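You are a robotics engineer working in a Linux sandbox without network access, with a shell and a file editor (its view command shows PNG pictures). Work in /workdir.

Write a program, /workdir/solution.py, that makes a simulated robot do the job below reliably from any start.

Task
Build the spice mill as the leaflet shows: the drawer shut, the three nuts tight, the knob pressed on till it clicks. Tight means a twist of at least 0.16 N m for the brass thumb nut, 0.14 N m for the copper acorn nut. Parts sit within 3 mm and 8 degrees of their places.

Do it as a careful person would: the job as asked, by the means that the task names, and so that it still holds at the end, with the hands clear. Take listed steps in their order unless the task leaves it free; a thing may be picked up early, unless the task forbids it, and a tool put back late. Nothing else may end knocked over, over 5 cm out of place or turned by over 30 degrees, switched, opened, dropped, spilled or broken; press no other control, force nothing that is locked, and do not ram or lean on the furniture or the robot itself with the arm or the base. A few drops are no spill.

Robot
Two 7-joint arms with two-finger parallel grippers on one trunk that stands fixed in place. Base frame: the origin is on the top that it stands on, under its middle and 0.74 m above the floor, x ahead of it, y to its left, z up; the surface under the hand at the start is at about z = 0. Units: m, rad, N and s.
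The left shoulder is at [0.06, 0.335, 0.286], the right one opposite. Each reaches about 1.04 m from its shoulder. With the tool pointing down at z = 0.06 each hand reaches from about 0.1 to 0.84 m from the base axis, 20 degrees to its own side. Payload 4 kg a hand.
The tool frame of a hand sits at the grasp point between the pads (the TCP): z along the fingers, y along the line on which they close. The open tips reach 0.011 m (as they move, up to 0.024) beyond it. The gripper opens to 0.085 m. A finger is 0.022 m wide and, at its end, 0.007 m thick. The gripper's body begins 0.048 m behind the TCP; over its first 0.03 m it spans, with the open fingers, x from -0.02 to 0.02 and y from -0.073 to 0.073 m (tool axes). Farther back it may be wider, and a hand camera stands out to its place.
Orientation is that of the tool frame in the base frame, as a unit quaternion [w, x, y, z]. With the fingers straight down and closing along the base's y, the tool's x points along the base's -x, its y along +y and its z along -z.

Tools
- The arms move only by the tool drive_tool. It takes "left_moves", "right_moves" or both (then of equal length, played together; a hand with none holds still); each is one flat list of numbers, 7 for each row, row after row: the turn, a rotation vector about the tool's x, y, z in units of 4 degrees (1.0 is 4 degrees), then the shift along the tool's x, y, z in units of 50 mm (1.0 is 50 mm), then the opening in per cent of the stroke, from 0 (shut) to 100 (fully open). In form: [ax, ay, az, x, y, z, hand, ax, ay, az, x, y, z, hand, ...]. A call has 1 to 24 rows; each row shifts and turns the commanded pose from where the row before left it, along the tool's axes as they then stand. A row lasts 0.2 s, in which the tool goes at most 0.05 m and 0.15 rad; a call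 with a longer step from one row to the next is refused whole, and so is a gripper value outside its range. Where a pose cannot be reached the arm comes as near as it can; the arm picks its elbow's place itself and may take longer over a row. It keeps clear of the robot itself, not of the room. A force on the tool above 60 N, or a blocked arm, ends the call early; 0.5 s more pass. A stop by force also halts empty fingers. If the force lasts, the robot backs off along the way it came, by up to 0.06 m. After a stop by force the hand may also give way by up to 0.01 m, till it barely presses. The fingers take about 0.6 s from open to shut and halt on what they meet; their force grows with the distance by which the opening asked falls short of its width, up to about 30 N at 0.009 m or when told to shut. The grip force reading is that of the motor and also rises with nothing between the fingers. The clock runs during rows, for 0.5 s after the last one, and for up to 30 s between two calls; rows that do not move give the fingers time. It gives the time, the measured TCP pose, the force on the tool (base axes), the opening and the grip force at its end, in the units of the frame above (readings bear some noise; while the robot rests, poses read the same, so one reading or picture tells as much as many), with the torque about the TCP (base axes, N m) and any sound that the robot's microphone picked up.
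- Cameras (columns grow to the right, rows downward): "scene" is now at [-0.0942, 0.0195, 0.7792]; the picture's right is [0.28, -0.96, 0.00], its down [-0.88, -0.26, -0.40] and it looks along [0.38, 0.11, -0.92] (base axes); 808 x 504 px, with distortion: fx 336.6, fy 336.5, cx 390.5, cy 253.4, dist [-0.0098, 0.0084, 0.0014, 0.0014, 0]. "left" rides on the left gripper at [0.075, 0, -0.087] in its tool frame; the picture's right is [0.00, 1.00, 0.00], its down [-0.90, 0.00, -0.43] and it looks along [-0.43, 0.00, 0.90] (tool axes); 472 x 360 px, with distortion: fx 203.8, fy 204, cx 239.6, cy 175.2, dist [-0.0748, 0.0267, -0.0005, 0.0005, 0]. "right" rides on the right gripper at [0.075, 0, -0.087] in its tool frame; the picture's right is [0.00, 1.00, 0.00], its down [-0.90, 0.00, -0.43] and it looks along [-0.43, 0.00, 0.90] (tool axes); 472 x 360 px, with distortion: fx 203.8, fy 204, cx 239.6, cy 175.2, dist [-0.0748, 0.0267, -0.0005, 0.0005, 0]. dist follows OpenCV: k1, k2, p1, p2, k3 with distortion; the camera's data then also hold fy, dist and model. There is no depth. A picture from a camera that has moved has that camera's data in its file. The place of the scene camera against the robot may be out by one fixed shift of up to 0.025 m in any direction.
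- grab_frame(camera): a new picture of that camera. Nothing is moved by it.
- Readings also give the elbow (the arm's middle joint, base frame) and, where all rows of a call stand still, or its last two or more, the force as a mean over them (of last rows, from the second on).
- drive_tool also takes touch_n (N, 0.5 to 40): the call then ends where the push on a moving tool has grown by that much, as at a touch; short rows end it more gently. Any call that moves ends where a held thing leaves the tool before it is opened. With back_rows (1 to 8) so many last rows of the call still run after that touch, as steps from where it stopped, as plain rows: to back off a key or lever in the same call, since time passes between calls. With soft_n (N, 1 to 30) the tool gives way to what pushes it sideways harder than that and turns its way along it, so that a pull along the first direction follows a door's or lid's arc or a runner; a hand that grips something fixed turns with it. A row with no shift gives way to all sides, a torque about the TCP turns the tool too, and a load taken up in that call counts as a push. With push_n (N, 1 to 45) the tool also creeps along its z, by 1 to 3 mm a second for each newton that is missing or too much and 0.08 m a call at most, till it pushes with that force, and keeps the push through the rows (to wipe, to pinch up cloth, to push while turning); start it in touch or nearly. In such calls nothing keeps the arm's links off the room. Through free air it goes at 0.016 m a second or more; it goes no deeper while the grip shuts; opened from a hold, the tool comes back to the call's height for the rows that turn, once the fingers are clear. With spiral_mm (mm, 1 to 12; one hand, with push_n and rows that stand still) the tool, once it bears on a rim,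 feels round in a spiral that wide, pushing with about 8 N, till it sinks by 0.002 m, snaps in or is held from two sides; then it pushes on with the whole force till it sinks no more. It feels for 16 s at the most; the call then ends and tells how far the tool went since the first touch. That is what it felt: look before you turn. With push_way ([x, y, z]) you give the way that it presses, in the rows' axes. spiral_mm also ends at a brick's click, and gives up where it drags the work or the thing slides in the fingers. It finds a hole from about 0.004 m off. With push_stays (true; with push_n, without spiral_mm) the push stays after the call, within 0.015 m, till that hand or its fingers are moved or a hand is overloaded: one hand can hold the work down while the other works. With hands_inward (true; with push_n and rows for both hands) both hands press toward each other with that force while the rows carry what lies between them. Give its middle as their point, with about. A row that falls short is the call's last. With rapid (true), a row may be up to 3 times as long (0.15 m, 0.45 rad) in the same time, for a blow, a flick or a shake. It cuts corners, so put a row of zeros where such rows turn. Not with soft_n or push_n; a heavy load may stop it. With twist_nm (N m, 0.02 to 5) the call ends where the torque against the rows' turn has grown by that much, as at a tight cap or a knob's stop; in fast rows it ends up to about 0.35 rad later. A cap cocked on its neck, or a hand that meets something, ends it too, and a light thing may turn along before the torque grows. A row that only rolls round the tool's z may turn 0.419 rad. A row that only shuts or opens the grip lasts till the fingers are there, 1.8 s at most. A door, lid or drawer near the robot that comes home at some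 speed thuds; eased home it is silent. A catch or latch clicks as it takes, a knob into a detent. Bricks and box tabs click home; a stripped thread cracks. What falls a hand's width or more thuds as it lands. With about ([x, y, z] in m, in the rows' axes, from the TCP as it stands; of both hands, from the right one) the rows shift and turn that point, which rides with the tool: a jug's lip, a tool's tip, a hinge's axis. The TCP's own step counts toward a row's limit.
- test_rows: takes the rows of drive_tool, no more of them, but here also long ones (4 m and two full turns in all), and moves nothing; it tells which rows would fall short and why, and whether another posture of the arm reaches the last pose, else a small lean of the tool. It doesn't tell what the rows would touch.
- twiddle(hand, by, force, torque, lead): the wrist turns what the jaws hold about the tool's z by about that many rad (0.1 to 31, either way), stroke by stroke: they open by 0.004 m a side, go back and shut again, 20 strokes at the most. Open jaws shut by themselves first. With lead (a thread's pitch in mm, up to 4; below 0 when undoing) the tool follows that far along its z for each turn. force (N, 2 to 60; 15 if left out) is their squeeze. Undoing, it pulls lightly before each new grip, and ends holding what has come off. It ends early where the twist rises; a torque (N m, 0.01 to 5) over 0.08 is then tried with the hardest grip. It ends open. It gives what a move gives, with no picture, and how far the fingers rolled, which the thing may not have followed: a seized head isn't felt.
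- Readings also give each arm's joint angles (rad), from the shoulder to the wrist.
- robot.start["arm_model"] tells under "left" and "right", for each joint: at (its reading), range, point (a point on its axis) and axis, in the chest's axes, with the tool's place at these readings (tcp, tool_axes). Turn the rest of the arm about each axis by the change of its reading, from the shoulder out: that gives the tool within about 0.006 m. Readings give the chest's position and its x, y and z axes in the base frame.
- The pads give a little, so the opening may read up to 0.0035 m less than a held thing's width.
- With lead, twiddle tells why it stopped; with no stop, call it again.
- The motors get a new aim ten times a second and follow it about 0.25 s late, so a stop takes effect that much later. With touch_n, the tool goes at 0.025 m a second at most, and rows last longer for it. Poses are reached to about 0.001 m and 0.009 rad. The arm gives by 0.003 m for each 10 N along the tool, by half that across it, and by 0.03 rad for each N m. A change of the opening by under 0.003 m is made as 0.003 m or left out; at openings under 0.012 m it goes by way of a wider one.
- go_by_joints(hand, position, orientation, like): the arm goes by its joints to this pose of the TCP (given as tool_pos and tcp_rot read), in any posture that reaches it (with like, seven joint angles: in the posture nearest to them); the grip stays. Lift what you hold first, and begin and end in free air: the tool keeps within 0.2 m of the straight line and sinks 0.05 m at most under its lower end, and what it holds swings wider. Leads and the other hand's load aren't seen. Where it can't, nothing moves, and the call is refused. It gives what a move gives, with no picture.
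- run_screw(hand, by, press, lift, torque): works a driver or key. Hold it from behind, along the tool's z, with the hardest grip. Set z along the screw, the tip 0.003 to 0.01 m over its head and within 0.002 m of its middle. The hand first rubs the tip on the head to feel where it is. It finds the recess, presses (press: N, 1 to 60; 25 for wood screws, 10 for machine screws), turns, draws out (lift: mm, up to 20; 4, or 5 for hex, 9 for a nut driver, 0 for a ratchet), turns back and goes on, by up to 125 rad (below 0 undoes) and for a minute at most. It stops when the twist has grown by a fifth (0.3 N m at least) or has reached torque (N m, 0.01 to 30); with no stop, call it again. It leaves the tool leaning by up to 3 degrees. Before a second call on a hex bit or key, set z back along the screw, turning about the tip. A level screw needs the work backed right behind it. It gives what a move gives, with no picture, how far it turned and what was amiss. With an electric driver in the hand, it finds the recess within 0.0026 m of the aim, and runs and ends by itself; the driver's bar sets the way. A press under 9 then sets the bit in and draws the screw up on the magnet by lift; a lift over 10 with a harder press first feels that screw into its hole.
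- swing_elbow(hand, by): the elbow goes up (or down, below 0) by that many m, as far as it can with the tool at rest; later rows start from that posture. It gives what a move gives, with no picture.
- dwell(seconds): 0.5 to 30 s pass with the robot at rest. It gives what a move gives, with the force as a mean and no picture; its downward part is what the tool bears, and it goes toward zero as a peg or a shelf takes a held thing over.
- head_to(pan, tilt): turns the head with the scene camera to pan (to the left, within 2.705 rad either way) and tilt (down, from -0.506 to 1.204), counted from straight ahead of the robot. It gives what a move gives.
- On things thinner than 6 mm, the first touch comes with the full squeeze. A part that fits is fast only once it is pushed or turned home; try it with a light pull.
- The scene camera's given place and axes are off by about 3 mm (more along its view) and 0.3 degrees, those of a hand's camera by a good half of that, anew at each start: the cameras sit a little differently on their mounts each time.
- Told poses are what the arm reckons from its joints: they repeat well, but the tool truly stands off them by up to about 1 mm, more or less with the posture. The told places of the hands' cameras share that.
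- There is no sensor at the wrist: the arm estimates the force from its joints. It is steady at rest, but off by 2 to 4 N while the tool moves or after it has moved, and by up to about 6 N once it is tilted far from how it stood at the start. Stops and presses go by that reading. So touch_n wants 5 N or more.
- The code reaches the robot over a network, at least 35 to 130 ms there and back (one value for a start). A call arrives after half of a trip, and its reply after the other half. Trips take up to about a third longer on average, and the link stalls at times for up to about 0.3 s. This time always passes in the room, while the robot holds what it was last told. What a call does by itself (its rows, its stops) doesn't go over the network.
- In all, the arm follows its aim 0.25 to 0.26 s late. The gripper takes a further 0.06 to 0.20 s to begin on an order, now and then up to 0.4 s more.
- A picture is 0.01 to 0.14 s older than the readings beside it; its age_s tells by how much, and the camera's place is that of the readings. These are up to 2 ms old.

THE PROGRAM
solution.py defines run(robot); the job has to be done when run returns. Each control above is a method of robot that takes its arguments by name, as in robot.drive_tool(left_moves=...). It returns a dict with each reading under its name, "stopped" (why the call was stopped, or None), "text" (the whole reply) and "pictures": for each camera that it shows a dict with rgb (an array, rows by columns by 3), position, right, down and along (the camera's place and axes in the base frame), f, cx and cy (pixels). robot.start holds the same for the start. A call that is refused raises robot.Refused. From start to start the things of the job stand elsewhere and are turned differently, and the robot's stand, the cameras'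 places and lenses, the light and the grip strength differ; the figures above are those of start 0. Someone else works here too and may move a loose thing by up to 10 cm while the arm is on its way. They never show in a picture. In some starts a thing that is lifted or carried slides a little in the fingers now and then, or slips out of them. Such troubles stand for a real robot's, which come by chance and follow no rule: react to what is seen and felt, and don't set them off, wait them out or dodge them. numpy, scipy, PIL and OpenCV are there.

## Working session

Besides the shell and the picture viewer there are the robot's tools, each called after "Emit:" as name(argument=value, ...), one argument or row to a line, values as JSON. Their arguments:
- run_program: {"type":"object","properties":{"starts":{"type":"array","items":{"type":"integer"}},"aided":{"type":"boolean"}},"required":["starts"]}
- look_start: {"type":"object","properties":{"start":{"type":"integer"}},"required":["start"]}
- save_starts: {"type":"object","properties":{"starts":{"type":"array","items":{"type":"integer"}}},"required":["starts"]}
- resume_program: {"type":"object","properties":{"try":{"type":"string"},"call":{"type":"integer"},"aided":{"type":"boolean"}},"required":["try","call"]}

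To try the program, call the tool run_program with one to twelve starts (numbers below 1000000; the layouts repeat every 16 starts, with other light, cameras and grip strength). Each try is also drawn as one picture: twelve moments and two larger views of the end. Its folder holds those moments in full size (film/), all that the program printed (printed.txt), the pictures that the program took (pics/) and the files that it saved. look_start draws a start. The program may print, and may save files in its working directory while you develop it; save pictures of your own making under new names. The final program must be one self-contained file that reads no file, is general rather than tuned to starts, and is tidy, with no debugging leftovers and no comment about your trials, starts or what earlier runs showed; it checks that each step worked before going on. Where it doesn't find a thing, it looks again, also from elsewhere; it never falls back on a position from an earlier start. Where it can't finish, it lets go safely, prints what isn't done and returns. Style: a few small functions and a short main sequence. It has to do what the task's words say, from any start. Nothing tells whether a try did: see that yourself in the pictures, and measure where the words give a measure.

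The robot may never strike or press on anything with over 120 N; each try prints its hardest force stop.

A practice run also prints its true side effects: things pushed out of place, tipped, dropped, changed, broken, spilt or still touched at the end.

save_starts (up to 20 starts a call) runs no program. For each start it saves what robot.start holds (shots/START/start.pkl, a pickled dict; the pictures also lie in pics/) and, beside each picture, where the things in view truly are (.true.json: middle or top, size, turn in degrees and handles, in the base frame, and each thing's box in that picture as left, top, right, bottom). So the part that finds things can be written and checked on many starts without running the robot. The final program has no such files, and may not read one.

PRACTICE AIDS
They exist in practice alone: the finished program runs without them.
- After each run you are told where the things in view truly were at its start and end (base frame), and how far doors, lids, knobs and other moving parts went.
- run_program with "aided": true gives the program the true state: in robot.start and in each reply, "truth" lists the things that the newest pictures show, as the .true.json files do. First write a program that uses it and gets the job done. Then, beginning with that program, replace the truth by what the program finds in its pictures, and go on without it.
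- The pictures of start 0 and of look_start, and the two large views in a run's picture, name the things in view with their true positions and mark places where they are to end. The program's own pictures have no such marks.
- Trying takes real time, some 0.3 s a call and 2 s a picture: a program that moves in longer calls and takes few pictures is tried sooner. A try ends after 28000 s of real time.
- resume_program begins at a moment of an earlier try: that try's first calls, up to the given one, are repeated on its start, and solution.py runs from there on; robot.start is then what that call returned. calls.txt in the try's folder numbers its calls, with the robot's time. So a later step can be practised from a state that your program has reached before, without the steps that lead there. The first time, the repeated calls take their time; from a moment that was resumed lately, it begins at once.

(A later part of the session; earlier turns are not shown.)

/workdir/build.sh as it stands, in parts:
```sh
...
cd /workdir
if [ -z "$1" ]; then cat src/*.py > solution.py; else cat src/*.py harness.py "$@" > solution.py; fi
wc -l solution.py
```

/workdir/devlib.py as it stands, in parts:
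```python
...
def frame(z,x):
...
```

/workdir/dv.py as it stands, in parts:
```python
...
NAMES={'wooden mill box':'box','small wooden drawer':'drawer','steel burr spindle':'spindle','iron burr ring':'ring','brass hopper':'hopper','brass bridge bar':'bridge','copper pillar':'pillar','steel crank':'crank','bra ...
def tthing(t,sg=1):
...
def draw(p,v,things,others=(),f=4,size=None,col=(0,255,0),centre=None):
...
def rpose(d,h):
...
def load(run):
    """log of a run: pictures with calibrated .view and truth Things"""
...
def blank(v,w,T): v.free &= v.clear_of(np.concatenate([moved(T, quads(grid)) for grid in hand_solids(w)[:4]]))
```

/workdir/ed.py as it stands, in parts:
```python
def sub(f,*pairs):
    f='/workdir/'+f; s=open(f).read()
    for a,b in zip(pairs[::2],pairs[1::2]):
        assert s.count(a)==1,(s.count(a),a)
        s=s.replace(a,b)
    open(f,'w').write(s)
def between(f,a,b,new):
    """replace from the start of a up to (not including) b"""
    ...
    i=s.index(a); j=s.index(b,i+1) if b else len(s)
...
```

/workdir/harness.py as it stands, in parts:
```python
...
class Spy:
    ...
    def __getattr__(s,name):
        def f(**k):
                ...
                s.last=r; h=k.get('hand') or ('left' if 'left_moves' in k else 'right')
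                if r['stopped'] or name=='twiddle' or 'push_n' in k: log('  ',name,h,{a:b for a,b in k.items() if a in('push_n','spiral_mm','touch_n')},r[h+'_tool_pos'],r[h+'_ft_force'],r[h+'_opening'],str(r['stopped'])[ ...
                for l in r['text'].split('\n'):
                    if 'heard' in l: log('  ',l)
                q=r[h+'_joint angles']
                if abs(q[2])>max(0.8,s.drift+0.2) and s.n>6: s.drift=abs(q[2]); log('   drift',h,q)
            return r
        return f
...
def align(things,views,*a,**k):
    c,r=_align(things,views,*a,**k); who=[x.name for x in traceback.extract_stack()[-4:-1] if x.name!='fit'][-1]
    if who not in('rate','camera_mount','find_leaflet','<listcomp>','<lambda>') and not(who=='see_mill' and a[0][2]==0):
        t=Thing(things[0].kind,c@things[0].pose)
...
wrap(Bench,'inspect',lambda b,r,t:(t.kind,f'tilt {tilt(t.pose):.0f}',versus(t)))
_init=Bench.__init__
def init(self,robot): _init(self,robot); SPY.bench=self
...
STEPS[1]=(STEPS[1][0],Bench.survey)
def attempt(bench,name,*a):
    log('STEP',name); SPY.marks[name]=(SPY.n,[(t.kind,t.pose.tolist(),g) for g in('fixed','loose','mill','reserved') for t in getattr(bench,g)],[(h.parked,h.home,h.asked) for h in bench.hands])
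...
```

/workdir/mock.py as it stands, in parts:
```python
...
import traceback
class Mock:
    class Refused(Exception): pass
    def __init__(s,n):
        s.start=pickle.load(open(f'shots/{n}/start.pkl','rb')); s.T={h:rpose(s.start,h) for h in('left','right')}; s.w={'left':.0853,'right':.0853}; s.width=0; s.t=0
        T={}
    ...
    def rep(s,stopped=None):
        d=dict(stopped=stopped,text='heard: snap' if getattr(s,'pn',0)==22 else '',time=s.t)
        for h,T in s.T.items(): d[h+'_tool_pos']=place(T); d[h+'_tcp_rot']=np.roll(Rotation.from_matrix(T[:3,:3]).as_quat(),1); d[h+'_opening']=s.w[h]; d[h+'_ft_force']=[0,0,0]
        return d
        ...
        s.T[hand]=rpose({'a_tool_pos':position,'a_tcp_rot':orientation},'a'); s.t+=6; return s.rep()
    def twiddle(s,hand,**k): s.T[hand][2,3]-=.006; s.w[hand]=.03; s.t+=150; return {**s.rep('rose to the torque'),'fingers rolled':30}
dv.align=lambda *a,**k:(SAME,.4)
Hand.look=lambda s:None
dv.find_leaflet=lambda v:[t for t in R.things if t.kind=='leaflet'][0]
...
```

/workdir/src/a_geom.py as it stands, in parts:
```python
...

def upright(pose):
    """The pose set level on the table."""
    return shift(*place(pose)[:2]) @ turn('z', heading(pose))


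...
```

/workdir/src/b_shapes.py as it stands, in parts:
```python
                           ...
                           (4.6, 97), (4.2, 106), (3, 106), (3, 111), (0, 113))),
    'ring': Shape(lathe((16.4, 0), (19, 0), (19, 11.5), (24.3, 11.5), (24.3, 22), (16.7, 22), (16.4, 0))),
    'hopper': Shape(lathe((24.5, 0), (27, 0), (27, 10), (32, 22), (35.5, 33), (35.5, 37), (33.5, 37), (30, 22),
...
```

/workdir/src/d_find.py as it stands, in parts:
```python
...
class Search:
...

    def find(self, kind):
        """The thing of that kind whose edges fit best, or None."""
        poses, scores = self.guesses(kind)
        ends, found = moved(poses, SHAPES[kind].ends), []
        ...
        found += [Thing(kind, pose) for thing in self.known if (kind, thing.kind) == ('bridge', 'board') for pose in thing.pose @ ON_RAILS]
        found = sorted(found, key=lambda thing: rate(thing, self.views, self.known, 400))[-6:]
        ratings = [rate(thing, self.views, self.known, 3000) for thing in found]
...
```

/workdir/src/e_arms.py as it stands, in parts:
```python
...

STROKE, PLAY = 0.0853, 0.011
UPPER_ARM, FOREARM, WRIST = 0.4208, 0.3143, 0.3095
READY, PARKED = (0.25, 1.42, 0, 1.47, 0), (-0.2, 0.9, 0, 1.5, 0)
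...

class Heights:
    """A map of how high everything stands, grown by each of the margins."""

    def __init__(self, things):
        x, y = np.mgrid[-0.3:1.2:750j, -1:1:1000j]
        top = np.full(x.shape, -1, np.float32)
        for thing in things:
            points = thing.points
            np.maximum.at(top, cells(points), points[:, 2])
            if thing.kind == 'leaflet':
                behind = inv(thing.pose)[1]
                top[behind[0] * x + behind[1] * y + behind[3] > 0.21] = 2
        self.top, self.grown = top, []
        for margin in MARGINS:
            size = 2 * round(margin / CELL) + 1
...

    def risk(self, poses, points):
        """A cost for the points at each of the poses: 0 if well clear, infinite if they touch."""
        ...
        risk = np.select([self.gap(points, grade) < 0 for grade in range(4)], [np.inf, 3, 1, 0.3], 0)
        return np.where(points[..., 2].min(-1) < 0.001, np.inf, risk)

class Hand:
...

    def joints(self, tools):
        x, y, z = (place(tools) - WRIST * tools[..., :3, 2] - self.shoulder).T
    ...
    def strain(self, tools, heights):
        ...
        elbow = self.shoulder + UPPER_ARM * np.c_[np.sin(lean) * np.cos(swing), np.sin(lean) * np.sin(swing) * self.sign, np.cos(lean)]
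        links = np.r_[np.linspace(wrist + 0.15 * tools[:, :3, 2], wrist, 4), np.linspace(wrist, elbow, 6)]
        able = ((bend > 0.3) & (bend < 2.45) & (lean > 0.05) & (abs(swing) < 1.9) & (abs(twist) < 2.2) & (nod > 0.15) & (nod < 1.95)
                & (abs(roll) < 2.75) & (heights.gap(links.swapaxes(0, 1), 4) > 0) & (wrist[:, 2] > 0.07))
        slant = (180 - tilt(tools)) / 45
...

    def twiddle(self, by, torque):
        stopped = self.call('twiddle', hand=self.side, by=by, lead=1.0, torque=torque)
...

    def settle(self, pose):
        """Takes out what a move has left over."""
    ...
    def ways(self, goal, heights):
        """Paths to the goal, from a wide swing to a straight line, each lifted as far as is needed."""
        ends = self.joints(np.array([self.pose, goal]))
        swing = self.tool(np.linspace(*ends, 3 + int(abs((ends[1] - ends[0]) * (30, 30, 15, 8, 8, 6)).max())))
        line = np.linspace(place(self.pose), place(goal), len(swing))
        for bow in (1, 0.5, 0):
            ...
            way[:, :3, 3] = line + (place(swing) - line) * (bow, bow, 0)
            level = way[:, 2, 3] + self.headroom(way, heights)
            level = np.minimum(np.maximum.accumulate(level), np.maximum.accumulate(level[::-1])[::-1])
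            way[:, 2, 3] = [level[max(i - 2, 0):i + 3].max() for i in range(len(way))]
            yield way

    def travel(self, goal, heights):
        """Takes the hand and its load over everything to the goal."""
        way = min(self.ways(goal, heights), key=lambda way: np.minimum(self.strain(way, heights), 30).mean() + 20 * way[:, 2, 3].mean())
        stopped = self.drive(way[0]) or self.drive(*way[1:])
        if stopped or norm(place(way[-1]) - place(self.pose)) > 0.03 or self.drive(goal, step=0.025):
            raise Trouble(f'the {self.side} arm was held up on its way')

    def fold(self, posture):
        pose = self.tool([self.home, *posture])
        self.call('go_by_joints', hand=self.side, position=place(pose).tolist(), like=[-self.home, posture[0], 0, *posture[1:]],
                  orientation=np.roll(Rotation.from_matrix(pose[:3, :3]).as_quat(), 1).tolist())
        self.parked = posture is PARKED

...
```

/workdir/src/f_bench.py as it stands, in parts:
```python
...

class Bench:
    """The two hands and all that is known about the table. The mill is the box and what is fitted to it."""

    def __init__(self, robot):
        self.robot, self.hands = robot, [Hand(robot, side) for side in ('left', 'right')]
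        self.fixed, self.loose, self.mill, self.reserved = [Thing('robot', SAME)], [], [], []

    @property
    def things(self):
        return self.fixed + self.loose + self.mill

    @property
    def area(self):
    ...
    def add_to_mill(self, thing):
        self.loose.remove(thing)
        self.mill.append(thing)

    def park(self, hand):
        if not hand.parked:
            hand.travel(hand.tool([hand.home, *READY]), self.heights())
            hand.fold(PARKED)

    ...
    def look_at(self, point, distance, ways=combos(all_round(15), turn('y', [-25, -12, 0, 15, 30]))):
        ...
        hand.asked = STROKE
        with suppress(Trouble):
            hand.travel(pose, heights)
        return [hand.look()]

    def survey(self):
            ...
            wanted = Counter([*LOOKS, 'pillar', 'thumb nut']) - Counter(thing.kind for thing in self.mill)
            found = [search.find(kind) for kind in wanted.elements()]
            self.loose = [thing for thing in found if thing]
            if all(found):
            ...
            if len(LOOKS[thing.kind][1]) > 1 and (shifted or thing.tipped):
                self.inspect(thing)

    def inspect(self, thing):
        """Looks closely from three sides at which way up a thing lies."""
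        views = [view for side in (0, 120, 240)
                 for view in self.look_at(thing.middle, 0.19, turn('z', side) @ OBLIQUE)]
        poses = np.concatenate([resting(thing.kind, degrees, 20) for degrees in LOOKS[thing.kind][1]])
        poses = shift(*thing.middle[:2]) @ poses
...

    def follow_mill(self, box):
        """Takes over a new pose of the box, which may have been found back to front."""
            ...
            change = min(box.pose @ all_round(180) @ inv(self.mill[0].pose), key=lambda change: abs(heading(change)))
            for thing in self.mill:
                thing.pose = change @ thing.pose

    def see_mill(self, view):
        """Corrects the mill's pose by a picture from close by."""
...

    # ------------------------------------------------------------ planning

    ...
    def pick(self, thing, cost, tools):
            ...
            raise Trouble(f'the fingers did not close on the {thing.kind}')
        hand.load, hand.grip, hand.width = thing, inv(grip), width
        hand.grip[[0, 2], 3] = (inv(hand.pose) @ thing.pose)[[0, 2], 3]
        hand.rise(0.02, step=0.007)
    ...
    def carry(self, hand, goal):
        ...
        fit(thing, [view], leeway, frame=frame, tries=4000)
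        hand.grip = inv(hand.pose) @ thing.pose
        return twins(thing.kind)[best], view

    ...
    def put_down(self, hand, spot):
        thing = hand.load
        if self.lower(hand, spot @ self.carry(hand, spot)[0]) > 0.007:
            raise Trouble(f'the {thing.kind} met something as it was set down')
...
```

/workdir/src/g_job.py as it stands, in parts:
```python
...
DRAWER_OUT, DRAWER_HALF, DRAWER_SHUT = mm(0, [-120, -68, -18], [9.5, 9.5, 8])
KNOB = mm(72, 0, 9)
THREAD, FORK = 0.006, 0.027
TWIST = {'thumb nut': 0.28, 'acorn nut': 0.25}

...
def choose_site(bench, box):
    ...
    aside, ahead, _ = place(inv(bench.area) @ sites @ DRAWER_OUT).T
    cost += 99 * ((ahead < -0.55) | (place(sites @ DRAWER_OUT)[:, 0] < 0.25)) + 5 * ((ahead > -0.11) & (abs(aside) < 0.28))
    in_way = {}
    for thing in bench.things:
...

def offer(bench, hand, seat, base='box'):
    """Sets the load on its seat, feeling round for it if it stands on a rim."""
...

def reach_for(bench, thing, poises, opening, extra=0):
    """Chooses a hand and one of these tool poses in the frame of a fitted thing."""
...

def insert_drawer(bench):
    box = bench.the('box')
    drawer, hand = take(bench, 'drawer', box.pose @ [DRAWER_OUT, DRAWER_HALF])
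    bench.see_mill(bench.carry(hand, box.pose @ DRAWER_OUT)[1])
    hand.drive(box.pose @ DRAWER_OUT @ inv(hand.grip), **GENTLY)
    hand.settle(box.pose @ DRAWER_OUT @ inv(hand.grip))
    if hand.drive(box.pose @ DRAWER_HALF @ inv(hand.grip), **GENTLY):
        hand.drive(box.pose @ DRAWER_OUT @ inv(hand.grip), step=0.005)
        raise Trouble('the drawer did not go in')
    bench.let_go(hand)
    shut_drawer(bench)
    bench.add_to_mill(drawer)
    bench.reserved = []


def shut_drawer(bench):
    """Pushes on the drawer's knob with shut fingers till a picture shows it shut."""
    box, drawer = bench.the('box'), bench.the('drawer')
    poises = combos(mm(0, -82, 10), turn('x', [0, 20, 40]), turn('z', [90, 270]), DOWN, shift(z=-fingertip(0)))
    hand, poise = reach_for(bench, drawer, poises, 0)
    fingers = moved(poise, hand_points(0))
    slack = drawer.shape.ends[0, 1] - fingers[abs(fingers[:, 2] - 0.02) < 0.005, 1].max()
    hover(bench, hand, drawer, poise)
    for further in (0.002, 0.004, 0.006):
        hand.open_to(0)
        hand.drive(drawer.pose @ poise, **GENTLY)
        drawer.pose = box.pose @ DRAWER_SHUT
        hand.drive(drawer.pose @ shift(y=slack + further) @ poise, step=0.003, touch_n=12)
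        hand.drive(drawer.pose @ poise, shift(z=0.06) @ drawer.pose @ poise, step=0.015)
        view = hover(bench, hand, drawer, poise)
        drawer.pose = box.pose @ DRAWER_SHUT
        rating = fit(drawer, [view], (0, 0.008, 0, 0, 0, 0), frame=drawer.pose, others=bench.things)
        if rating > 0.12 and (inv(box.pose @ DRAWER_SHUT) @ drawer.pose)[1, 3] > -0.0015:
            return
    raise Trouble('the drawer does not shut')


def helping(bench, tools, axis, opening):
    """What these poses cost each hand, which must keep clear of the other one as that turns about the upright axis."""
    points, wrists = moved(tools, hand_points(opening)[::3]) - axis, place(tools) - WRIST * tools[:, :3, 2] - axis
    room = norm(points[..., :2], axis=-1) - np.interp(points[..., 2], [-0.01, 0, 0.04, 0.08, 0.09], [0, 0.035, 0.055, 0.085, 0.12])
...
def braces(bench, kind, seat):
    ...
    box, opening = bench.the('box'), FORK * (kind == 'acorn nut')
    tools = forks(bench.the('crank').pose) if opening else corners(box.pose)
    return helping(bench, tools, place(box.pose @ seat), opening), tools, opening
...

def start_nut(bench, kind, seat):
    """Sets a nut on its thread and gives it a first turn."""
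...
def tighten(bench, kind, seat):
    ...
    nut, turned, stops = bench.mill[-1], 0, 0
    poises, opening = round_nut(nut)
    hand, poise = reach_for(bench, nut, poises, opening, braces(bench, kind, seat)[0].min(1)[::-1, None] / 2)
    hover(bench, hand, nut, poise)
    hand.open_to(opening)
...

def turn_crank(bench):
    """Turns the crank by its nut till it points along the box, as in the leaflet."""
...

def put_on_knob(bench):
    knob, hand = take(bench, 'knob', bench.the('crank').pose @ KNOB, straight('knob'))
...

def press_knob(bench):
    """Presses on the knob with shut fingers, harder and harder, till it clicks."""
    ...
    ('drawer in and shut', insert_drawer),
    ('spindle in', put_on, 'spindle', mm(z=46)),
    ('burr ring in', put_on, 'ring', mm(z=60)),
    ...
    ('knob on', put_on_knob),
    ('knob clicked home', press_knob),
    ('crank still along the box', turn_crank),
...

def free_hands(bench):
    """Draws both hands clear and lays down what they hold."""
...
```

```bash
cd /workdir && cat > t12.py <<'E'
# in-hand + mill fit: error of part relative to box, in the hand's level frame
from dv import *
from collections import defaultdict
R=defaultdict(list); ims=[]
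for r in sorted(sum([glob.glob(f'runs/{a}_*') for a in sys.argv[2:]],[])):
    d=pickle.load(open(r+'/log.pkl','rb'))
    for i,p in enumerate(d['pics'][:-1]):
        if p['why'][-2:]==['offer','carry'] or p['why'][-3:-1]==['offer','carry']:
            h=p['cam']; k,g=p['loads'][h]; T=rpose(p['read'],h); v=View(p); v.pose=T@d['mounts'][h]; blank(v,p['read'][h+'_opening'],T)
            C=[tthing(x) for x in p['truth'] if NAMES.get(x['name'])==k]; B=[tthing(x) for x in p['truth'] if NAMES.get(x['name'])=='box']
            if not(C and B): continue
            x=min(C,key=lambda x:norm(x.middle-place(T))); t=Thing(k,T@g); long=t.shape.radius>.04 and k!='hopper'
            F=shift(*place(T @ shift(z=0.017))) @ turn('z', np.degrees(np.arctan2(-T[0,1], T[1,1]))); e0=t.middle-x.middle
            fit(t,[v],(.0025,0,.0008,0,.05*long,.04*(k=='bridge')),frame=F,tries=4000)
            M=[Thing(a,b) for a,b,c in p['things'] if c and a not in('drawer','crank','knob')]
            for lee in ((0.008, 0.008, 0, 0, 0, 0.08), (0.002, 0.002, 0.002, 0, 0, 0.02)):
                c,q=align(M,[v],np.array(lee),M+[t])
                for m in M: m.pose=c@m.pose
            if q>.22: R[k].append(1000*np.r_[(e0@F[:3,:3]),((t.middle-x.middle)@F[:3,:3]),((M[0].middle-B[0].middle)@F[:3,:3])[:2],((t.middle-x.middle-M[0].middle+B[0].middle)@F[:3,:3])[:2]])
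            if k==sys.argv[1]: ims.append(draw(p,v,[t]))
for k,e in R.items(): print(f'{k:10}',len(e),np.mean(e,0).round(1),np.std(e,0).round(1))
print(np.round(R[sys.argv[1]],1))
cv2.imwrite('v/sp.png',np.hstack(ims[-4:]))
E
python t12.py ring 025 026
```

```text
spindle    16 [ 0.7  0.   0.3  1.   0.   0.3  0.1 -0.1  0.9  0.1] [1.4 0.4 1.4 0.7 0.4 0.8 0.9 0.7 1.  0.5]
ring       15 [ 0.7  0.1 -0.4  1.4  0.1 -0.5 -0.2 -0.   1.6  0.1] [0.9 0.5 0.5 0.5 0.5 0.4 0.3 0.9 0.5 0.8]
hopper     14 [ 0.3  0.1 -0.8  0.4  0.1 -0.5 -0.5  0.   1.   0.1] [0.7 0.4 0.5 0.7 0.4 0.6 0.8 0.9 0.8 0.8]
pillar     33 [ 0.1  0.1 -0.1  0.1  0.1 -0.2 -0.3  0.   0.4  0.1] [0.9 0.4 0.6 0.7 0.4 0.6 0.7 0.9 0.7 0.8]
bridge     13 [ 0.1  0.3  0.3 -0.4  0.3  0.6 -0.1  0.4 -0.4 -0.1] [0.7 0.5 0.9 0.7 0.5 0.6 0.7 0.7 1.2 0.6]
thumb nut  22 [ 0.7 -0.1  0.1  0.6 -0.1 -0.  -0.2  0.   0.8 -0.2] [0.6 0.6 0.5 0.5 0.6 0.5 0.5 0.8 0.6 0.6]
crank      9 [ 0.3  0.1 -0.   0.1  0.1  0.2 -0.6 -0.   0.7  0.1] [0.5 0.4 0.5 0.3 0.4 0.4 0.6 0.7 0.7 0.9]
acorn nut  6 [ 0.3  0.2 -0.1  0.7  0.2 -0.6 -0.3  0.5  1.  -0.3] [0.7 0.5 0.1 0.9 0.5 0.4 0.6 0.3 0.9 0.6]
knob       6 [ 0.8 -0.  -0.6  0.5 -0.  -0.2 -0.2  0.2  0.7 -0.2] [0.8 0.4 1.  0.5 0.4 0.3 0.7 0.6 0.5 0.7]
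[[-1.   1.3 -0.1  1.   1.3 -0.4 -0.2  2.   1.2 -0.6]
 [ 0.1  0.4  0.1  1.3  0.4 -0.2 -0.2 -0.4  1.5  0.8]
 [ 0.9  0.6 -1.3  1.5  0.6 -0.9 -0.3  0.3  1.8  0.3]
 [ 0.9  0.5 -0.4  1.5  0.5 -0.6  0.5  0.6  1.  -0.1]
 [ 0.5  0.  -0.6  1.4  0.  -0.9 -0.5  1.3  2.  -1.3]
 [ 0.7 -0.2 -0.5  1.6 -0.2 -0.7  0.4  0.2  1.2 -0.4]
 [ 1.6 -0.4  0.   1.5 -0.4 -0.2 -0.4 -1.3  1.9  1. ]
 [ 1.2 -0.2 -0.2  1.9 -0.2 -0.2 -0.5 -0.6  2.4  0.4]
 [ 1.7  0.1 -0.3  2.2  0.1 -0.5  0.2 -1.4  2.   1.5]
 [-0.3 -0.3  0.4  0.4 -0.3  0.5 -0.2  0.3  0.6 -0.6]
 [ 1.3  0.3 -0.6  2.1  0.3 -0.7 -0.1 -0.2  2.2  0.4]
 [ 2.  -0.2 -1.7  2.1 -0.2 -1.2 -0.4  0.9  2.4 -1.1]
 [-0.1  0.5  0.1  0.7  0.5 -0.1 -0.8 -0.4  1.4  1. ]
 [-0.4 -0.4 -0.6  0.7 -0.4 -0.5 -0.2 -1.   1.   0.6]
 [ 2.  -0.8 -0.1  1.9 -0.8 -0.2  0.  -0.5  1.8 -0.3]]
```

View /workdir/v/sp.png

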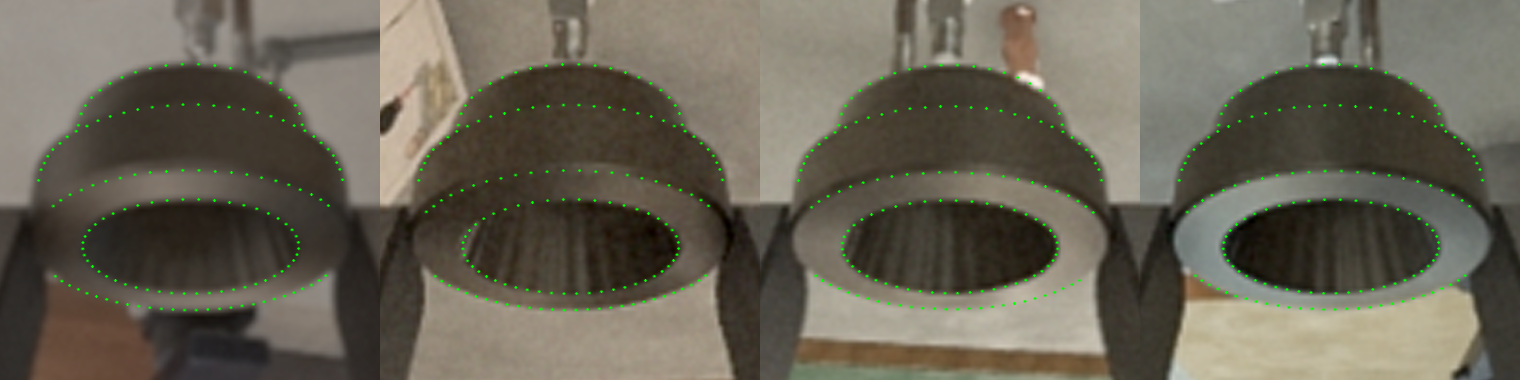

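```bash
cd /workdir && cp -r src src_c5 && python - <<'E'
from ed import *
sub('src/a_geom.py','''def upright(pose):
    """The pose set level on the table."""
    return shift(*place(pose)[:2]) @ turn('z', heading(pose))
''','''def level(pose):
    return shift(*place(pose)) @ turn('z', heading(pose))


def upright(pose):
    """The pose set level on the table."""
    return shift(z=-pose[2, 3]) @ level(pose)
''','from collections import','import re\nfrom collections import')
sub('src/b_shapes.py',"(16.4, 0), (19, 0), (19, 11.5), (24.3, 11.5), (24.3, 22), (16.7, 22), (16.4, 0)","(16.3, 0), (18.8, 0), (18.8, 11.5), (24.1, 11.5), (24.1, 22), (16.55, 22), (16.3, 0)")
f='src/e_arms.py'
between(f,'class Heights:','        for margin in MARGINS:','''class Heights:
    """A map of how high everything stands, grown by each of the margins; and the wall behind the leaflet."""

    def __init__(self, things):
        top, self.wall = np.full((750, 1000), -1, np.float32), np.array([0, 0, 0, -9])
        for thing in things:
            points = thing.points
            np.maximum.at(top, cells(points), points[:, 2])
            if thing.kind == 'leaflet':
                self.wall = inv(thing.pose @ shift(y=0.21))[1]
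        self.top, self.grown = top, []
''')
sub(f,'''    def risk(self, poses, points):''','''    def room(self, points):
        """For each set of points, how far it is from the wall."""
        return -(points @ self.wall[:3] + self.wall[3]).max(-1)

    def risk(self, poses, points):''',
"np.where(points[..., 2].min(-1) < 0.001, np.inf, risk)","np.where((points[..., 2].min(-1) < 0.001) | (self.room(points) < 0.02), np.inf, risk)",
"np.linspace(wrist, elbow, 6)]\n","np.linspace(wrist, elbow, 6)].swapaxes(0, 1)\n",
"(heights.gap(links.swapaxes(0, 1), 4) > 0)","(heights.gap(links, 4) > 0) & (heights.room(links) > 0.06)",
'''    def joints(self, tools):''','''    @property
    def roll(self):
        return self.sign * self.reading[self.side + '_joint angles'][6]

    def joints(self, tools):''',
'''        ends = self.joints(np.array([self.pose, goal]))
''','''        ends = self.joints(np.array([self.pose, goal]))
        ends[0, 5] = np.unwrap([self.roll, ends[0, 5]])[1]
''',
'''            level = way[:, 2, 3] + self.headroom(way, heights)
            level = np.minimum(np.maximum.accumulate(level), np.maximum.accumulate(level[::-1])[::-1])
            way[:, 2, 3] = [level[max(i - 2, 0):i + 3].max() for i in range(len(way))]
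''','''            high = way[:, 2, 3] + self.headroom(way, heights)
            high = np.minimum(np.maximum.accumulate(high), np.maximum.accumulate(high[::-1])[::-1])
            way[:, 2, 3] = [high[max(i - 2, 0):i + 3].max() for i in range(len(way))]
''')
between(f,'    def twiddle(self','    def settle(','''    def screw(self, height, torque):
        """Gives a nut one stroke and goes back, open, to that height. Returns the turn and the twist that ended it, if any."""
        stopped = str(self.call('twiddle', hand=self.side, by=max(WIND - self.roll, 0.2), lead=1.0, torque=torque))
        turned, slipped = self.reading['fingers rolled'], re.search(r'at about ([\\d.]+) N m', stopped)
        self.asked = self.opening
        if not 0.026 < self.opening < 0.04:
            raise Trouble('the fingers lost the nut')
        self.drive(*self.pose @ turn('z', np.degrees(-WIND - self.roll) * np.array([0.5, 1])), swing=0.3)
        self.raise_elbow()
        self.settle(shift(z=height) @ upright(self.pose @ DOWN) @ DOWN)
        return turned, torque if 'rose to the torque' in stopped else float(slipped[1]) if slipped else 0

    def raise_elbow(self):
        if abs(self.reading[self.side + '_joint angles'][2]) > 0.7:
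            with suppress(self.robot.Refused):
                self.call('swing_elbow', hand=self.side, by=0.3)

''')
between(f,'        way = min(self.ways(goal','    def fold(','''        way = min(self.ways(goal, heights), key=lambda way: np.minimum(self.strain(way, heights), 30).mean() + 20 * way[:, 2, 3].mean()
                  + 30 * (heights.room(moved(way, hand_points(STROKE))) < 0.02).mean())
        for stretch in (way[:1], way[1:]):
            if self.drive(*stretch) or norm(place(stretch[-1]) - place(self.pose)) > 0.03:
                raise Trouble(f'the {self.side} arm was held up on its way')
            self.raise_elbow()
        if self.drive(goal, step=0.025):
            raise Trouble(f'the {self.side} hand met something on its way down')

''')
sub(f,"STROKE, PLAY = 0.0853, 0.011\n","STROKE, PLAY, WIND = 0.0853, 0.011, 1.8\n")

f='src/f_bench.py'
sub(f,'''        self.fixed, self.loose, self.mill, self.reserved = [Thing('robot', SAME)], [], [], []
''','''        self.fixed, self.loose, self.mill = [Thing('robot', SAME)], [], []
        self.reserved = []  # room that is kept free on the table
        self.offered = []  # a loose part that has been let go on the mill
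''','''        self.mill.append(thing)
''','''        self.mill.append(thing)
        self.offered = []
''','''            hand.travel(hand.tool([hand.home, *READY]), self.heights())
''','''            with suppress(Trouble):
                hand.travel(hand.tool([hand.home, *READY]), self.heights())
''','''            found = [search.find(kind) for kind in wanted.elements()]
''','''            found = [search.find(kind, self.offered) for kind in wanted.elements()]
''','''            for thing in self.mill:
                thing.pose = change @ thing.pose
''','''            for thing in self.mill + self.offered:
                thing.pose = change @ thing.pose
''','''        hand.load, hand.grip, hand.width = thing, inv(grip), width
''','''        hand.load, hand.grip, hand.width, self.offered = thing, inv(grip), width, []
''')
between(f,'    def inspect(','        poses = np.concatenate([resting','''    def look_round(self, thing):
        return [view for side in (0, 120, 240) for view in self.look_at(thing.middle, 0.19, turn('z', side) @ OBLIQUE)]

    def inspect(self, thing):
        """Looks closely from three sides at which way up a thing lies."""
        views = self.look_round(thing)
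''')
between(f,'    def see_mill(','    # ------------------------------------------------------------ planning','''    def fit_mill(self, pose, view):
        """Lays the mill on the picture, from this pose of the box. Returns the rating and the new pose."""
        for leeway in ((0.008, 0.008, 0, 0, 0, 0.08), (0.002, 0.002, 0.002, 0, 0, 0.02)):
            parts = [Thing(thing.kind, pose @ inv(self.mill[0].pose) @ thing.pose) for thing in self.mill + self.offered]
            steady = [part for part in parts[:len(self.mill)] if part.kind not in ('drawer', 'crank', 'knob')]
            change, rating = align(steady, [view], np.array(leeway), parts + self.loose)
            pose = change @ pose
        return rating, pose

    def see_mill(self, view):
        """Corrects the mill's pose by a picture from close by, with a wider search if it has been pushed."""
        for pushes in ([SAME], combos(mm(*np.mgrid[-24:25:12, -24:25:12]), turn('z', np.arange(-20, 21, 10)))):
            rating, pose = max((self.fit_mill(upright(self.mill[0].pose) @ push, view) for push in pushes), key=lambda found: found[0])
            if rating > 0.22:
                return self.follow_mill(Thing('box', pose))
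        raise Trouble('the mill is no longer where it was')

''')
sub('src/d_find.py','''    def find(self, kind):
        """The thing of that kind whose edges fit best, or None."""
''','''    def find(self, kind, hints=()):
        """The thing of that kind whose edges fit best, or None."""
''','''        found = sorted(found, key=lambda thing: rate(thing, self.views''','''        found += [hint for hint in hints if hint.kind == kind and hint not in self.known]
        found = sorted(found, key=lambda thing: rate(thing, self.views''')
E
```

```text
(no output)
```

```bash
cd /workdir && cp src_c5/d_find.py src/d_find.py && python - <<'E'
from ed import *
f='src/f_bench.py'
sub(f,"[search.find(kind, self.offered) for","[search.find(kind) for",
"# a loose part that has been let go on the mill","# where a part that has been set on the mill, but not yet seen there, should be",
"        hand.load, hand.grip, hand.width, self.offered = thing, inv(grip), width, []\n","        hand.load, hand.grip, hand.width = thing, inv(grip), width\n",
"for thing in self.mill + self.offered]\n            steady = [part for part in parts[:len(self.mill)] if","for thing in self.mill]\n            steady = [part for part in parts if",
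"""        thing = hand.load
        if self.lower(""","""        thing, self.offered = hand.load, []
        if self.lower(""",
"""                self.inspect(thing)

    def look_round""","""                self.inspect(thing)
        for seat in self.offered:
            if sum(thing.kind == seat.kind for thing in self.loose) < wanted[seat.kind]:
                self.loose.append(self.find_on_mill(seat))

    def look_round""",
"""    def follow_mill(""",'''    def find_on_mill(self, seat):
        """Looks closely from three sides at whether a part sits on its seat or lies askew there."""
        views, ways = self.look_round(seat), mm(y=np.arange(-30, 51, 4)) if seat.kind == 'drawer' else ASKEW
        found, leeway = [Thing(seat.kind, pose) for pose in seat.pose @ ways], (0.002, 0.002, 0.002, 0.05, 0.05, 0.1 * (seat.kind == 'crank'))
        ratings = [fit(thing, views, leeway, others=self.mill) + 0.03 * (thing is found[0]) for thing in found]
        if max(ratings) < 0.18:
            raise Trouble(f'the {seat.kind} is not on the mill')
        return found[np.argmax(ratings)]

    def follow_mill(''',
"\n\n\nclass Bench:","""
ASKEW = np.array([SAME, *(way @ mm(z=z) @ turn('x', lean) @ inv(way) for way in all_round(30) for z, lean in ((3, 8), (6, 16), (6, 36)))])


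class Bench:""")
f='src/g_job.py'
sub(f,"""KNOB = mm(72, 0, 9)
""","""DROOP = turn('y', 6)
TAPS = place(np.r_[[SAME], all_round(60) @ mm(1.6), all_round(36) @ mm(3.2)])
""","+ 5 * ((ahead > -0.11) & (abs(aside) < 0.28))\n","+ 5 * (ahead > -0.11 * (abs(aside) < 0.28))\n    cost += 3 * (place(inv(bench.area) @ sites)[:, 1] > -0.07)\n")
between(f,'def offer(','def reach_for(','''def tap_in(bench, hand, goal):
    """Tries the goal and the spots round it till the load goes down. A wide part would tip in the fingers if it were rubbed."""
    for aside in TAPS:
        if bench.lower(hand, shift(*aside) @ goal) < 0.004:
            return True
        hand.rise(0.012)
    return False


def rub_in(bench, hand, goal):
    """Lowers the load, and feels round for the goal if it stands on a rim."""
    if bench.lower(hand, goal) > 0.0035:
        hand.press(8, spiral_mm=4)
        hand.rise(min(goal[2, 3] - (hand.pose @ hand.grip)[2, 3] - 0.002, 0), **GENTLY)
    return (hand.pose @ hand.grip)[2, 3] - goal[2, 3] < 0.004


def offer(bench, hand, seat, base='box'):
    """Sets the load on its seat."""
    twin, view = bench.carry(hand, bench.the(base).pose @ seat)
    bench.see_mill(view)
    if base == 'crank':
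        see_crank(bench, view)
    goal, kind = bench.the(base).pose @ seat, hand.load.kind
    if not (tap_in if kind in ('ring', 'hopper', 'bridge') else rub_in)(bench, hand, goal @ twin):
        raise Trouble(f'the {kind} did not go on')
    bench.offered = [Thing(kind, goal)]


def put_on(bench, thing, seat):
    hand = bench.fetch(thing, [bench.the('box').pose @ seat])
    offer(bench, hand, seat)
    return hand


def count_in(bench):
    """Counts the offered part to the mill, if it has been seen on its seat."""
    for seat, thing in product(bench.offered, bench.loose):
        off = inv(seat.pose) @ thing.pose
        if thing.kind == seat.kind and norm(place(off)) < 0.005 and tilt(off) < 8:
            thing.pose = seat.pose @ turn('z', heading(off))
            bench.add_to_mill(thing)
            return True
    return False


def fit_part(bench, mount, kind, seat):
    """Mounts a part, lets go, and looks whether it sits as it should."""
    if count_in(bench):
        return
    thing = bench.the(kind)
    if thing not in bench.loose:
        raise Trouble(f'no loose {kind} is to be seen')
    hand = mount(bench, thing, seat)
    bench.let_go(hand)
    view = hand.look()
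    bench.see_mill(view)
    thing.pose = bench.offered[0].pose
    if fit(thing, [view], (0.001, 0.001, 0.0015, 0, 0, 0.1 * (kind == 'crank')), frame=thing.pose, others=bench.mill) < 0.26:
        thing.pose = bench.find_on_mill(bench.offered[0]).pose
    if not count_in(bench):
        raise Trouble(f'the {kind} lies askew')


''')
between(f,'def insert_drawer(','def helping(','''def insert_drawer(bench):
    box, drawer = bench.the('box'), bench.the('drawer')
    aside, inward, _ = place(inv(box.pose) @ drawer.pose)
    if abs(aside) > 0.01 or not -0.1 < inward < 0 or abs(heading(inv(box.pose) @ drawer.pose)) > 15:
        hand = bench.fetch(drawer, box.pose @ [DRAWER_OUT, DRAWER_HALF])
        look_past_drawer(bench, hand)
        bench.carry(hand, box.pose @ DRAWER_OUT)
        out, half = box.pose @ [DRAWER_OUT, DRAWER_HALF] @ inv(hand.grip)
        hand.drive(out, **GENTLY)
        hand.settle(out)
        if hand.drive(half, **GENTLY):
            hand.drive(out, step=0.005)
            raise Trouble('the drawer did not go in')
        bench.offered = [Thing('drawer', box.pose @ DRAWER_HALF)]
        bench.let_go(hand)
    shut_drawer(bench)
    bench.add_to_mill(drawer)
    bench.reserved = []


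def look_past_drawer(bench, hand):
    """Looks at the box from where the drawer in the hand doesn't hide it."""
    box, heights = bench.the('box'), bench.heights(hand.load)
    stands = combos(box.pose, all_round(30), mm(130, 0, 100), DOWN)
    stands = shift(z=hand.headroom(stands, heights)) @ stands
    turns = heading(inv(stands) @ box.pose @ DRAWER_OUT @ inv(hand.grip))
    hand.travel(stands[np.argmin(bench.costs(stands, hand.width, heights)[hand.index] + abs(turns) / 30)], heights)
    hand.load.pose = hand.pose @ hand.grip
    bench.see_mill(hand.look())


def see_drawer(bench, view):
    """Finds in a picture how far the drawer stands out."""
    shut, drawer = bench.the('box').pose @ DRAWER_SHUT, bench.the('drawer')
    found = [Thing('drawer', pose) for pose in shut @ mm(y=-np.arange(0, 80, 10))]
    ratings = [fit(thing, [view], (0, 0.006, 0, 0.04 * (i > 3), 0, 0), frame=thing.pose, others=set(bench.things) - {drawer})
               for i, thing in enumerate(found)]
    if max(ratings) < 0.15:
        raise Trouble('the drawer is not in the box')
    drawer.pose = shut @ shift(y=(inv(shut) @ found[np.argmax(ratings)].pose)[1, 3])
    return (inv(drawer.pose) @ shut)[1, 3]


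def shut_drawer(bench):
    """Pushes on the drawer's knob with shut fingers till a picture shows it shut."""
    box, drawer = bench.the('box'), bench.the('drawer')
    poises = combos(mm(0, -82, 10), turn('x', [0, 20, 40]), turn('z', [90, 270]), DOWN, shift(z=-fingertip(0)))
    hand, poise = reach_for(bench, drawer, poises, 0)
    fingers = moved(poise, hand_points(0))
    slack = drawer.shape.ends[0, 1] - fingers[abs(fingers[:, 2] - 0.02) < 0.005, 1].max()
    see_drawer(bench, hover(bench, hand, drawer, poise))
    for further in (0.002, 0.004, 0.006):
        hand.open_to(0)
        hand.drive(shift(z=0.06) @ drawer.pose @ poise, drawer.pose @ poise, **GENTLY)
        drawer.pose = box.pose @ DRAWER_SHUT
        hand.drive(drawer.pose @ shift(y=slack + further) @ poise, step=0.003, touch_n=12)
        hand.drive(drawer.pose @ poise, shift(z=0.06) @ drawer.pose @ poise, step=0.015)
        if see_drawer(bench, hover(bench, hand, drawer, poise)) < 0.0015:
            return
    raise Trouble('the drawer does not shut')


''')
sub(f,"forks(bench.the('crank').pose) if","forks(level(bench.the('crank').pose)) if")
between(f,'def start_nut(','def turn_crank(','''def start_nut(bench, nut, seat):
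    """Sets a nut on its thread and gives it a first turn."""
    extra = straight(nut.kind) + braces(bench, nut.kind, seat)[0].min(1)[::-1, None] / 2
    hand = bench.fetch(nut, [bench.the('box').pose @ seat], extra)
    offer(bench, hand, shift(z=THREAD) @ seat)
    nut.pose, hand.load = hand.pose @ hand.grip, None
    with braced(bench, bench.other(hand), nut.kind, seat) if nut.kind == 'acorn nut' else nullcontext():
        for _ in range(2):
            hand.screw(seat[2, 3] + 0.032, TWIST[nut.kind])
    return hand


def round_nut(nut):
    """The tool's poses for turning a fitted nut, and the opening that passes over it."""
    width = grips(nut.kind).widths[0]
    return combos(mm(z=4.5), all_round(15), DOWN, shift(z=-fingertip(width))), width + PLAY


def tighten(bench, seat):
    """Turns the nut that was fitted last down its thread. A twist that comes early or falls short is tried again."""
    nut, turned, twists = bench.mill[-1], 0, [0]
    nut.pose, wanted = bench.the('box').pose @ seat, TWIST[nut.kind]
    poises, opening = round_nut(nut)
    hand, poise = reach_for(bench, nut, poises, opening, braces(bench, nut.kind, seat)[0].min(1)[::-1, None] / 2)
    view = hover(bench, hand, nut, poise)
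    if nut.kind == 'acorn nut':
        see_crank(bench, view)
    hand.open_to(opening)
    hand.drive(nut.pose @ poise, **GENTLY)
    with braced(bench, bench.other(hand), nut.kind, seat):
        while min(twists[-2:]) < FIRM and (twists[-1] < wanted or turned < 28):
            if len(twists) > 16:
                raise Trouble(f'the {nut.kind} did not come tight')
            stroke, twist = hand.screw((nut.pose @ poise)[2, 3], wanted)
            turned += stroke
            twists.append(twist)
    bench.let_go(hand)


def see_crank(bench, view):
    """Corrects the crank's turn by a picture, and returns it in degrees from the box's long side."""
    crank, hub = bench.the('crank'), shift(*place(bench.the('crank').pose))
    for turns in ([SAME], all_round(12)):
        found = [Thing('crank', pose) for pose in hub @ turns @ inv(hub) @ crank.pose]
        for leeway in (0.12, 0.03):
            ratings = [fit(thing, [view], (0, 0, 0, 0, 0, leeway), frame=hub, others=set(bench.things) - {crank}) for thing in found]
        if max(ratings) > 0.2:
            crank.pose = found[np.argmax(ratings)].pose
            return heading(inv(bench.the('box').pose) @ crank.pose)
    raise Trouble('the crank is not to be seen')


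def put_on_crank(bench, crank, seat):
    """Turns the crank on the spindle till it drops on the square, and leaves it where a hand can hold it."""
    box, seats = bench.the('box'), seat @ all_round(5)
    cost = helping(bench, forks(box.pose @ seats), place(box.pose @ seat @ mm(z=9.5)), FORK).reshape(2, len(seats), -1).min(2)
    cost -= [[5 * norm(bench.the('acorn nut').middle - helper.shoulder)] for helper in bench.hands]
    seat = seats[(cost + np.roll(cost, 2, 1) + np.roll(cost, -2, 1)).argmin() % len(seats)]
    hand = bench.fetch(crank, box.pose @ seat @ turn('z', [-50, 50]), straight('crank'))
    offer(bench, hand, mm(z=8.5) @ seat @ turn('z', -50))
    for degrees, wobble in ((50, 0), (50, 0), (-50, 1.2), (-50, 1.2), (50, 1.2), (50, 1.2)):
        way = turn('z', np.linspace(0, degrees, 24)) @ shift(*place(turn('z', np.arange(24) * 60) @ mm(wobble)).T) @ mm(-wobble)
        hand.drive(*hand.pose @ hand.grip @ way @ inv(hand.grip), push_n=4)
        if (hand.pose @ hand.grip)[2, 3] < seat[2, 3] + 0.0035:
            break
    else:
        raise Trouble('the crank did not drop on the square')
    hand.drive(hand.pose @ hand.grip @ turn('z', heading(inv(hand.pose @ hand.grip) @ box.pose @ seat)) @ inv(hand.grip), swing=0.06)
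    bench.offered = [Thing('crank', box.pose @ seat @ DROOP)]
    return hand


''')
sub(f,"""    poises, opening = round_nut(nut)
    hand, poise = reach_for(bench, nut, poises, opening)
""","""    crank.pose, (poises, opening) = level(crank.pose), round_nut(nut)
    hand, poise = reach_for(bench, nut, poises, opening)
""","TWIST = {'thumb nut': 0.28, 'acorn nut': 0.25}","TWIST, FIRM = {'thumb nut': 0.28, 'acorn nut': 0.25}, 0.2")
between(f,'def put_on_knob(','def press_knob(','''def put_on_knob(bench, knob, seat):
    hand = bench.fetch(knob, [bench.the('crank').pose @ seat], straight('knob'))
    offer(bench, hand, mm(z=3) @ seat, 'crank')
    return hand


''')
between(f,"    ('spindle in'","    ('knob clicked home'","""    ('spindle in', fit_part, put_on, 'spindle', mm(z=46)),
    ('burr ring in', fit_part, put_on, 'ring', mm(z=60)),
    ('hopper on', fit_part, put_on, 'hopper', mm(z=75)),
    ('first pillar on', fit_part, put_on, 'pillar', mm(50, 0, 72)),
    ('second pillar on', fit_part, put_on, 'pillar', mm(-50, 0, 72)),
    ('bridge on', fit_part, put_on, 'bridge', mm(z=113)),
    ('first thumb nut on', fit_part, start_nut, 'thumb nut', mm(50, 0, 121)),
    ('first thumb nut tight', tighten, mm(50, 0, 121)),
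    ('second thumb nut on', fit_part, start_nut, 'thumb nut', mm(-50, 0, 121)),
    ('second thumb nut tight', tighten, mm(-50, 0, 121)),
    ('crank on', fit_part, put_on_crank, 'crank', mm(z=142.5)),
    ('acorn nut on', fit_part, start_nut, 'acorn nut', mm(z=152)),
    ('acorn nut tight', tighten, mm(z=152)),
    ('crank along the box', turn_crank),
    ('knob on', fit_part, put_on_knob, 'knob', mm(72, 0, 9)),
""")
between(f,'def free_hands(','def attempt(','''def lay_down(bench, hand):
    """Puts the load on a free spot or, failing that, on whatever is under it."""
    heights, ways = bench.heights(hand.load), twins(hand.load.kind) @ inv(hand.grip)
    with suppress(Trouble, bench.robot.Refused):
        hand.rise(hand.headroom(hand.pose, heights), step=0.005)
        spots = sorted(bench.free_spots(hand.load), key=lambda spot: bench.costs(spot @ ways, hand.width + PLAY, heights)[hand.index].min())
        for spot in spots[:1]:
            bench.put_down(hand, spot)
    if hand.load:
        hand.rise(-hand.pose[2, 3], **GENTLY)
        bench.let_go(hand)


def free_hands(bench):
    """Draws both hands clear and lays down what they hold."""
    for hand in sorted(bench.hands, key=lambda hand: tilt(hand.pose)):
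        if hand.load:
            lay_down(bench, hand)
        elif not hand.parked:
            bench.let_go(hand)
        bench.park(hand)


''')
sub('mock.py',"d[h+'_ft_force']=[0,0,0]","d[h+'_ft_force']=[0,0,0]; d[h+'_joint angles']=[0]*6+[HH[h].sign*HH[h].joints(T)[5]]",
"s.w={'left'","HH.update({h:Hand(s,h) for h in('left','right')}); s.w={'left'","class Mock:","HH={}\nclass Mock:",
"s.T[hand][2,3]-=.006; s.w[hand]=.03; s.t+=150","s.w[hand]=.03; s.t+=50",
"dv.align=lambda *a,**k:(SAME,.4)","dv.align=lambda *a,**k:(SAME,.4)\ndv.see_drawer=lambda *a:0")
sub('harness.py',"""                q=r[h+'_joint angles']
""","""                q=r[h+'_joint angles']
                if name=='swing_elbow' or abs(q[6])>3.03 or abs(q[5])>2.03: log('   joints',name,h,q)
""","""r.get('fingers rolled',''),""","""r.get('fingers rolled',''),r.get('strokes',''),r[h+'_joint angles'][6] if name=='twiddle' else '',""",
"if who not in('rate','camera_mount','find_leaflet','<listcomp>','<lambda>') and not(who=='see_mill' and a[0][2]==0):","if who not in('rate','camera_mount','find_leaflet','<listcomp>','<lambda>','fit_mill','see_crank','see_drawer','find_on_mill'):",
"_init=Bench.__init__","""_fm=Bench.fit_mill; RT=[]
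def fm(*a): r=_fm(*a); RT.append(r[0]); return r
Bench.fit_mill=fm
def rt(): s=f'{max(RT):.2f}'+(f' WIDE {RT[0]:.2f}' if len(RT)>1 else ''); RT.clear(); return s
wrap(Bench,'see_mill',lambda b,r,v:(rt(),versus(b.mill[0])))
wrap(Bench,'find_on_mill',lambda b,r,s:(r.kind,(1000*(r.middle-s.middle)).round(1),versus(r)))
class G: see_crank=see_crank; see_drawer=see_drawer
wrap(G,'see_crank',lambda b,r,v:(round(r,1),versus(b.the('crank')))); see_crank=G.see_crank
wrap(G,'see_drawer',lambda b,r,v:(round(1000*r,1),versus(b.the('drawer')))); see_drawer=G.see_drawer
_init=Bench.__init__""")
sub('src/f_bench.py',"""        hand.grip = inv(hand.pose) @ thing.pose
        return twins""","""        hand.grip = inv(hand.pose) @ shift(*-0.0005 * frame[:3, 0]) @ thing.pose  # blur makes a near thing seem smaller, so farther
        return twins""")
E
sh mk.sh | cut -c1-250
```

```text
0 15: box:r0 draw:r7/15° draw:l1 spin:l11/16° ring:l7/30° hopp:l4/15° pill:r3 pill:l3 brid:r3/15° thum:r9/15° thum:r2 thum:l2 cran:l1 acor:r8 acor:l3 knob:r0 sim 1487 cpu 18
1 15: hopp:l0 box:l0 draw:r1 spin:l6/25° ring:l7/30° hopp:l3 pill:r3 pill:l3 brid:r3/15° thum:r2 thum:l2 cran:r8 cran:r0 acor:r12/30° acor:r3 knob:l0 sim 1441 cpu 17
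2 15: box:r0 draw:l2 spin:l18/16° spin:r7/22° ring:r7/30° hopp:l4/15° pill:r3 pill:r3/15° brid:r3/15° thum:r2 thum:l2 cran:l1 acor:r3 knob:l0 sim 1379 cpu 17
3 15: spin:l4/16° ring:r0 brid:r0 box:r0 draw:r1 spin:r8/37° ring:l7/30° hopp:r3 pill:l3 pill:l3 brid:r3 thum:l2 thum:l2 cran:r1 acor:r3 knob:l7/15° knob:l0 sim 1513 cpu 19
4 15: spin:l5/36° acor:l0 box:l0 draw:r1 spin:l9/7° ring:r7/30° hopp:l3 pill:r4/15° pill:r4/15° brid:r3/15° thum:l2 thum:r2 cran:r1 acor:l10/15° acor:r3 knob:l0 sim 1496 cpu 18
5 15: box:r0 draw:l2 spin:r18/16° spin:l8/37° ring:l7/30° hopp:r3 pill:r3 pill:r3 brid:l3/15° thum:l2 thum:r2 cran:l1 acor:l8 acor:r3 knob:r0 sim 1389 cpu 16
6 15: spin:l2/2° brid:r0 box:l0 draw:l1 spin:l9/22° ring:r7/30° hopp:l3 pill:r3/15° pill:l3 brid:r3 thum:r3 thum:r2 cran:l1 acor:r3 knob:l0 sim 1473 cpu 14
7 15: spin:l3/7° brid:r0 cran:r0 box:r0 draw:l1 spin:l7/22° ring:l7/30° hopp:l4 pill:l3 pill:l3 brid:r3 thum:l3 thum:r2 cran:r1 acor:r3 knob:l0 sim 1409 cpu 15
8 15: box:r1 draw:l8/15° draw:r1 spin:r8/22° ring:l7/30° hopp:l3 pill:l3 pill:r3 brid:r3/15° thum:r2 thum:l2 cran:r1 acor:l3 knob:r7/15° knob:r0 sim 1477 cpu 17
9 15: thum:r0 box:r0 draw:l1 spin:r11/23° ring:r7/30° hopp:r3 pill:r3 pill:r3 brid:r3/15° thum:r3 thum:r2 cran:r1 acor:l8 acor:r3 knob:r0 sim 1311 cpu 15
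10 15: hopp:r0 draw:l2 spin:l7/52° ring:l7/30° hopp:r3 pill:l3 pill:r3 brid:r3/15° thum:l2 thum:r8/15° thum:r2 cran:r1 acor:r3 knob:l0 sim 1394 cpu 15
11 15: draw:r1 spin:r7/35° ring:r5/30° hopp:r2/15° pill:r3 pill:r3 brid:l3/15° thum:l13/45° thum:r2 thum:r8/15° thum:l2 cran:r1 acor:l3 knob:r1 sim 1342 cpu 16
12 15: spin:l3/6° thum:r0 box:l0 draw:r8/15° draw:r1 spin:r7/37° ring:l7/30° hopp:l3 pill:l4/15° pill:l4/15° brid:l3/15° thum:r2 thum:r3 cran:r0 acor:l8 acor:r3 knob:l0 sim 1518 cpu 19
13 15: pill:l0 box:r0 draw:r3 spin:l7/30° ring:l7/30° hopp:l3 pill:l3 pill:r3 brid:l3/15° thum:r2 thum:l2 cran:r2 acor:l8 acor:r3 knob:l0 sim 1451 cpu 15
14 15: spin:r5/30° box:r0 draw:l2 spin:r7/52° ring:l7/30° hopp:r3 pill:r3 pill:l3 brid:l4/15° thum:r2 thum:l2 cran:r1 acor:r9/15° acor:r3 knob:r7/15° knob:r0 sim 1463 cpu 18
15 15: cran:l0 box:r0 draw:l2 spin:r10/54° ring:l7/30° hopp:l5/15° pill:r4/15° pill:l3 brid:r3/15° thum:r2 thum:l2 cran:l1 acor:l3 knob:l7/15° knob:r0 sim 1432 cpu 15
```

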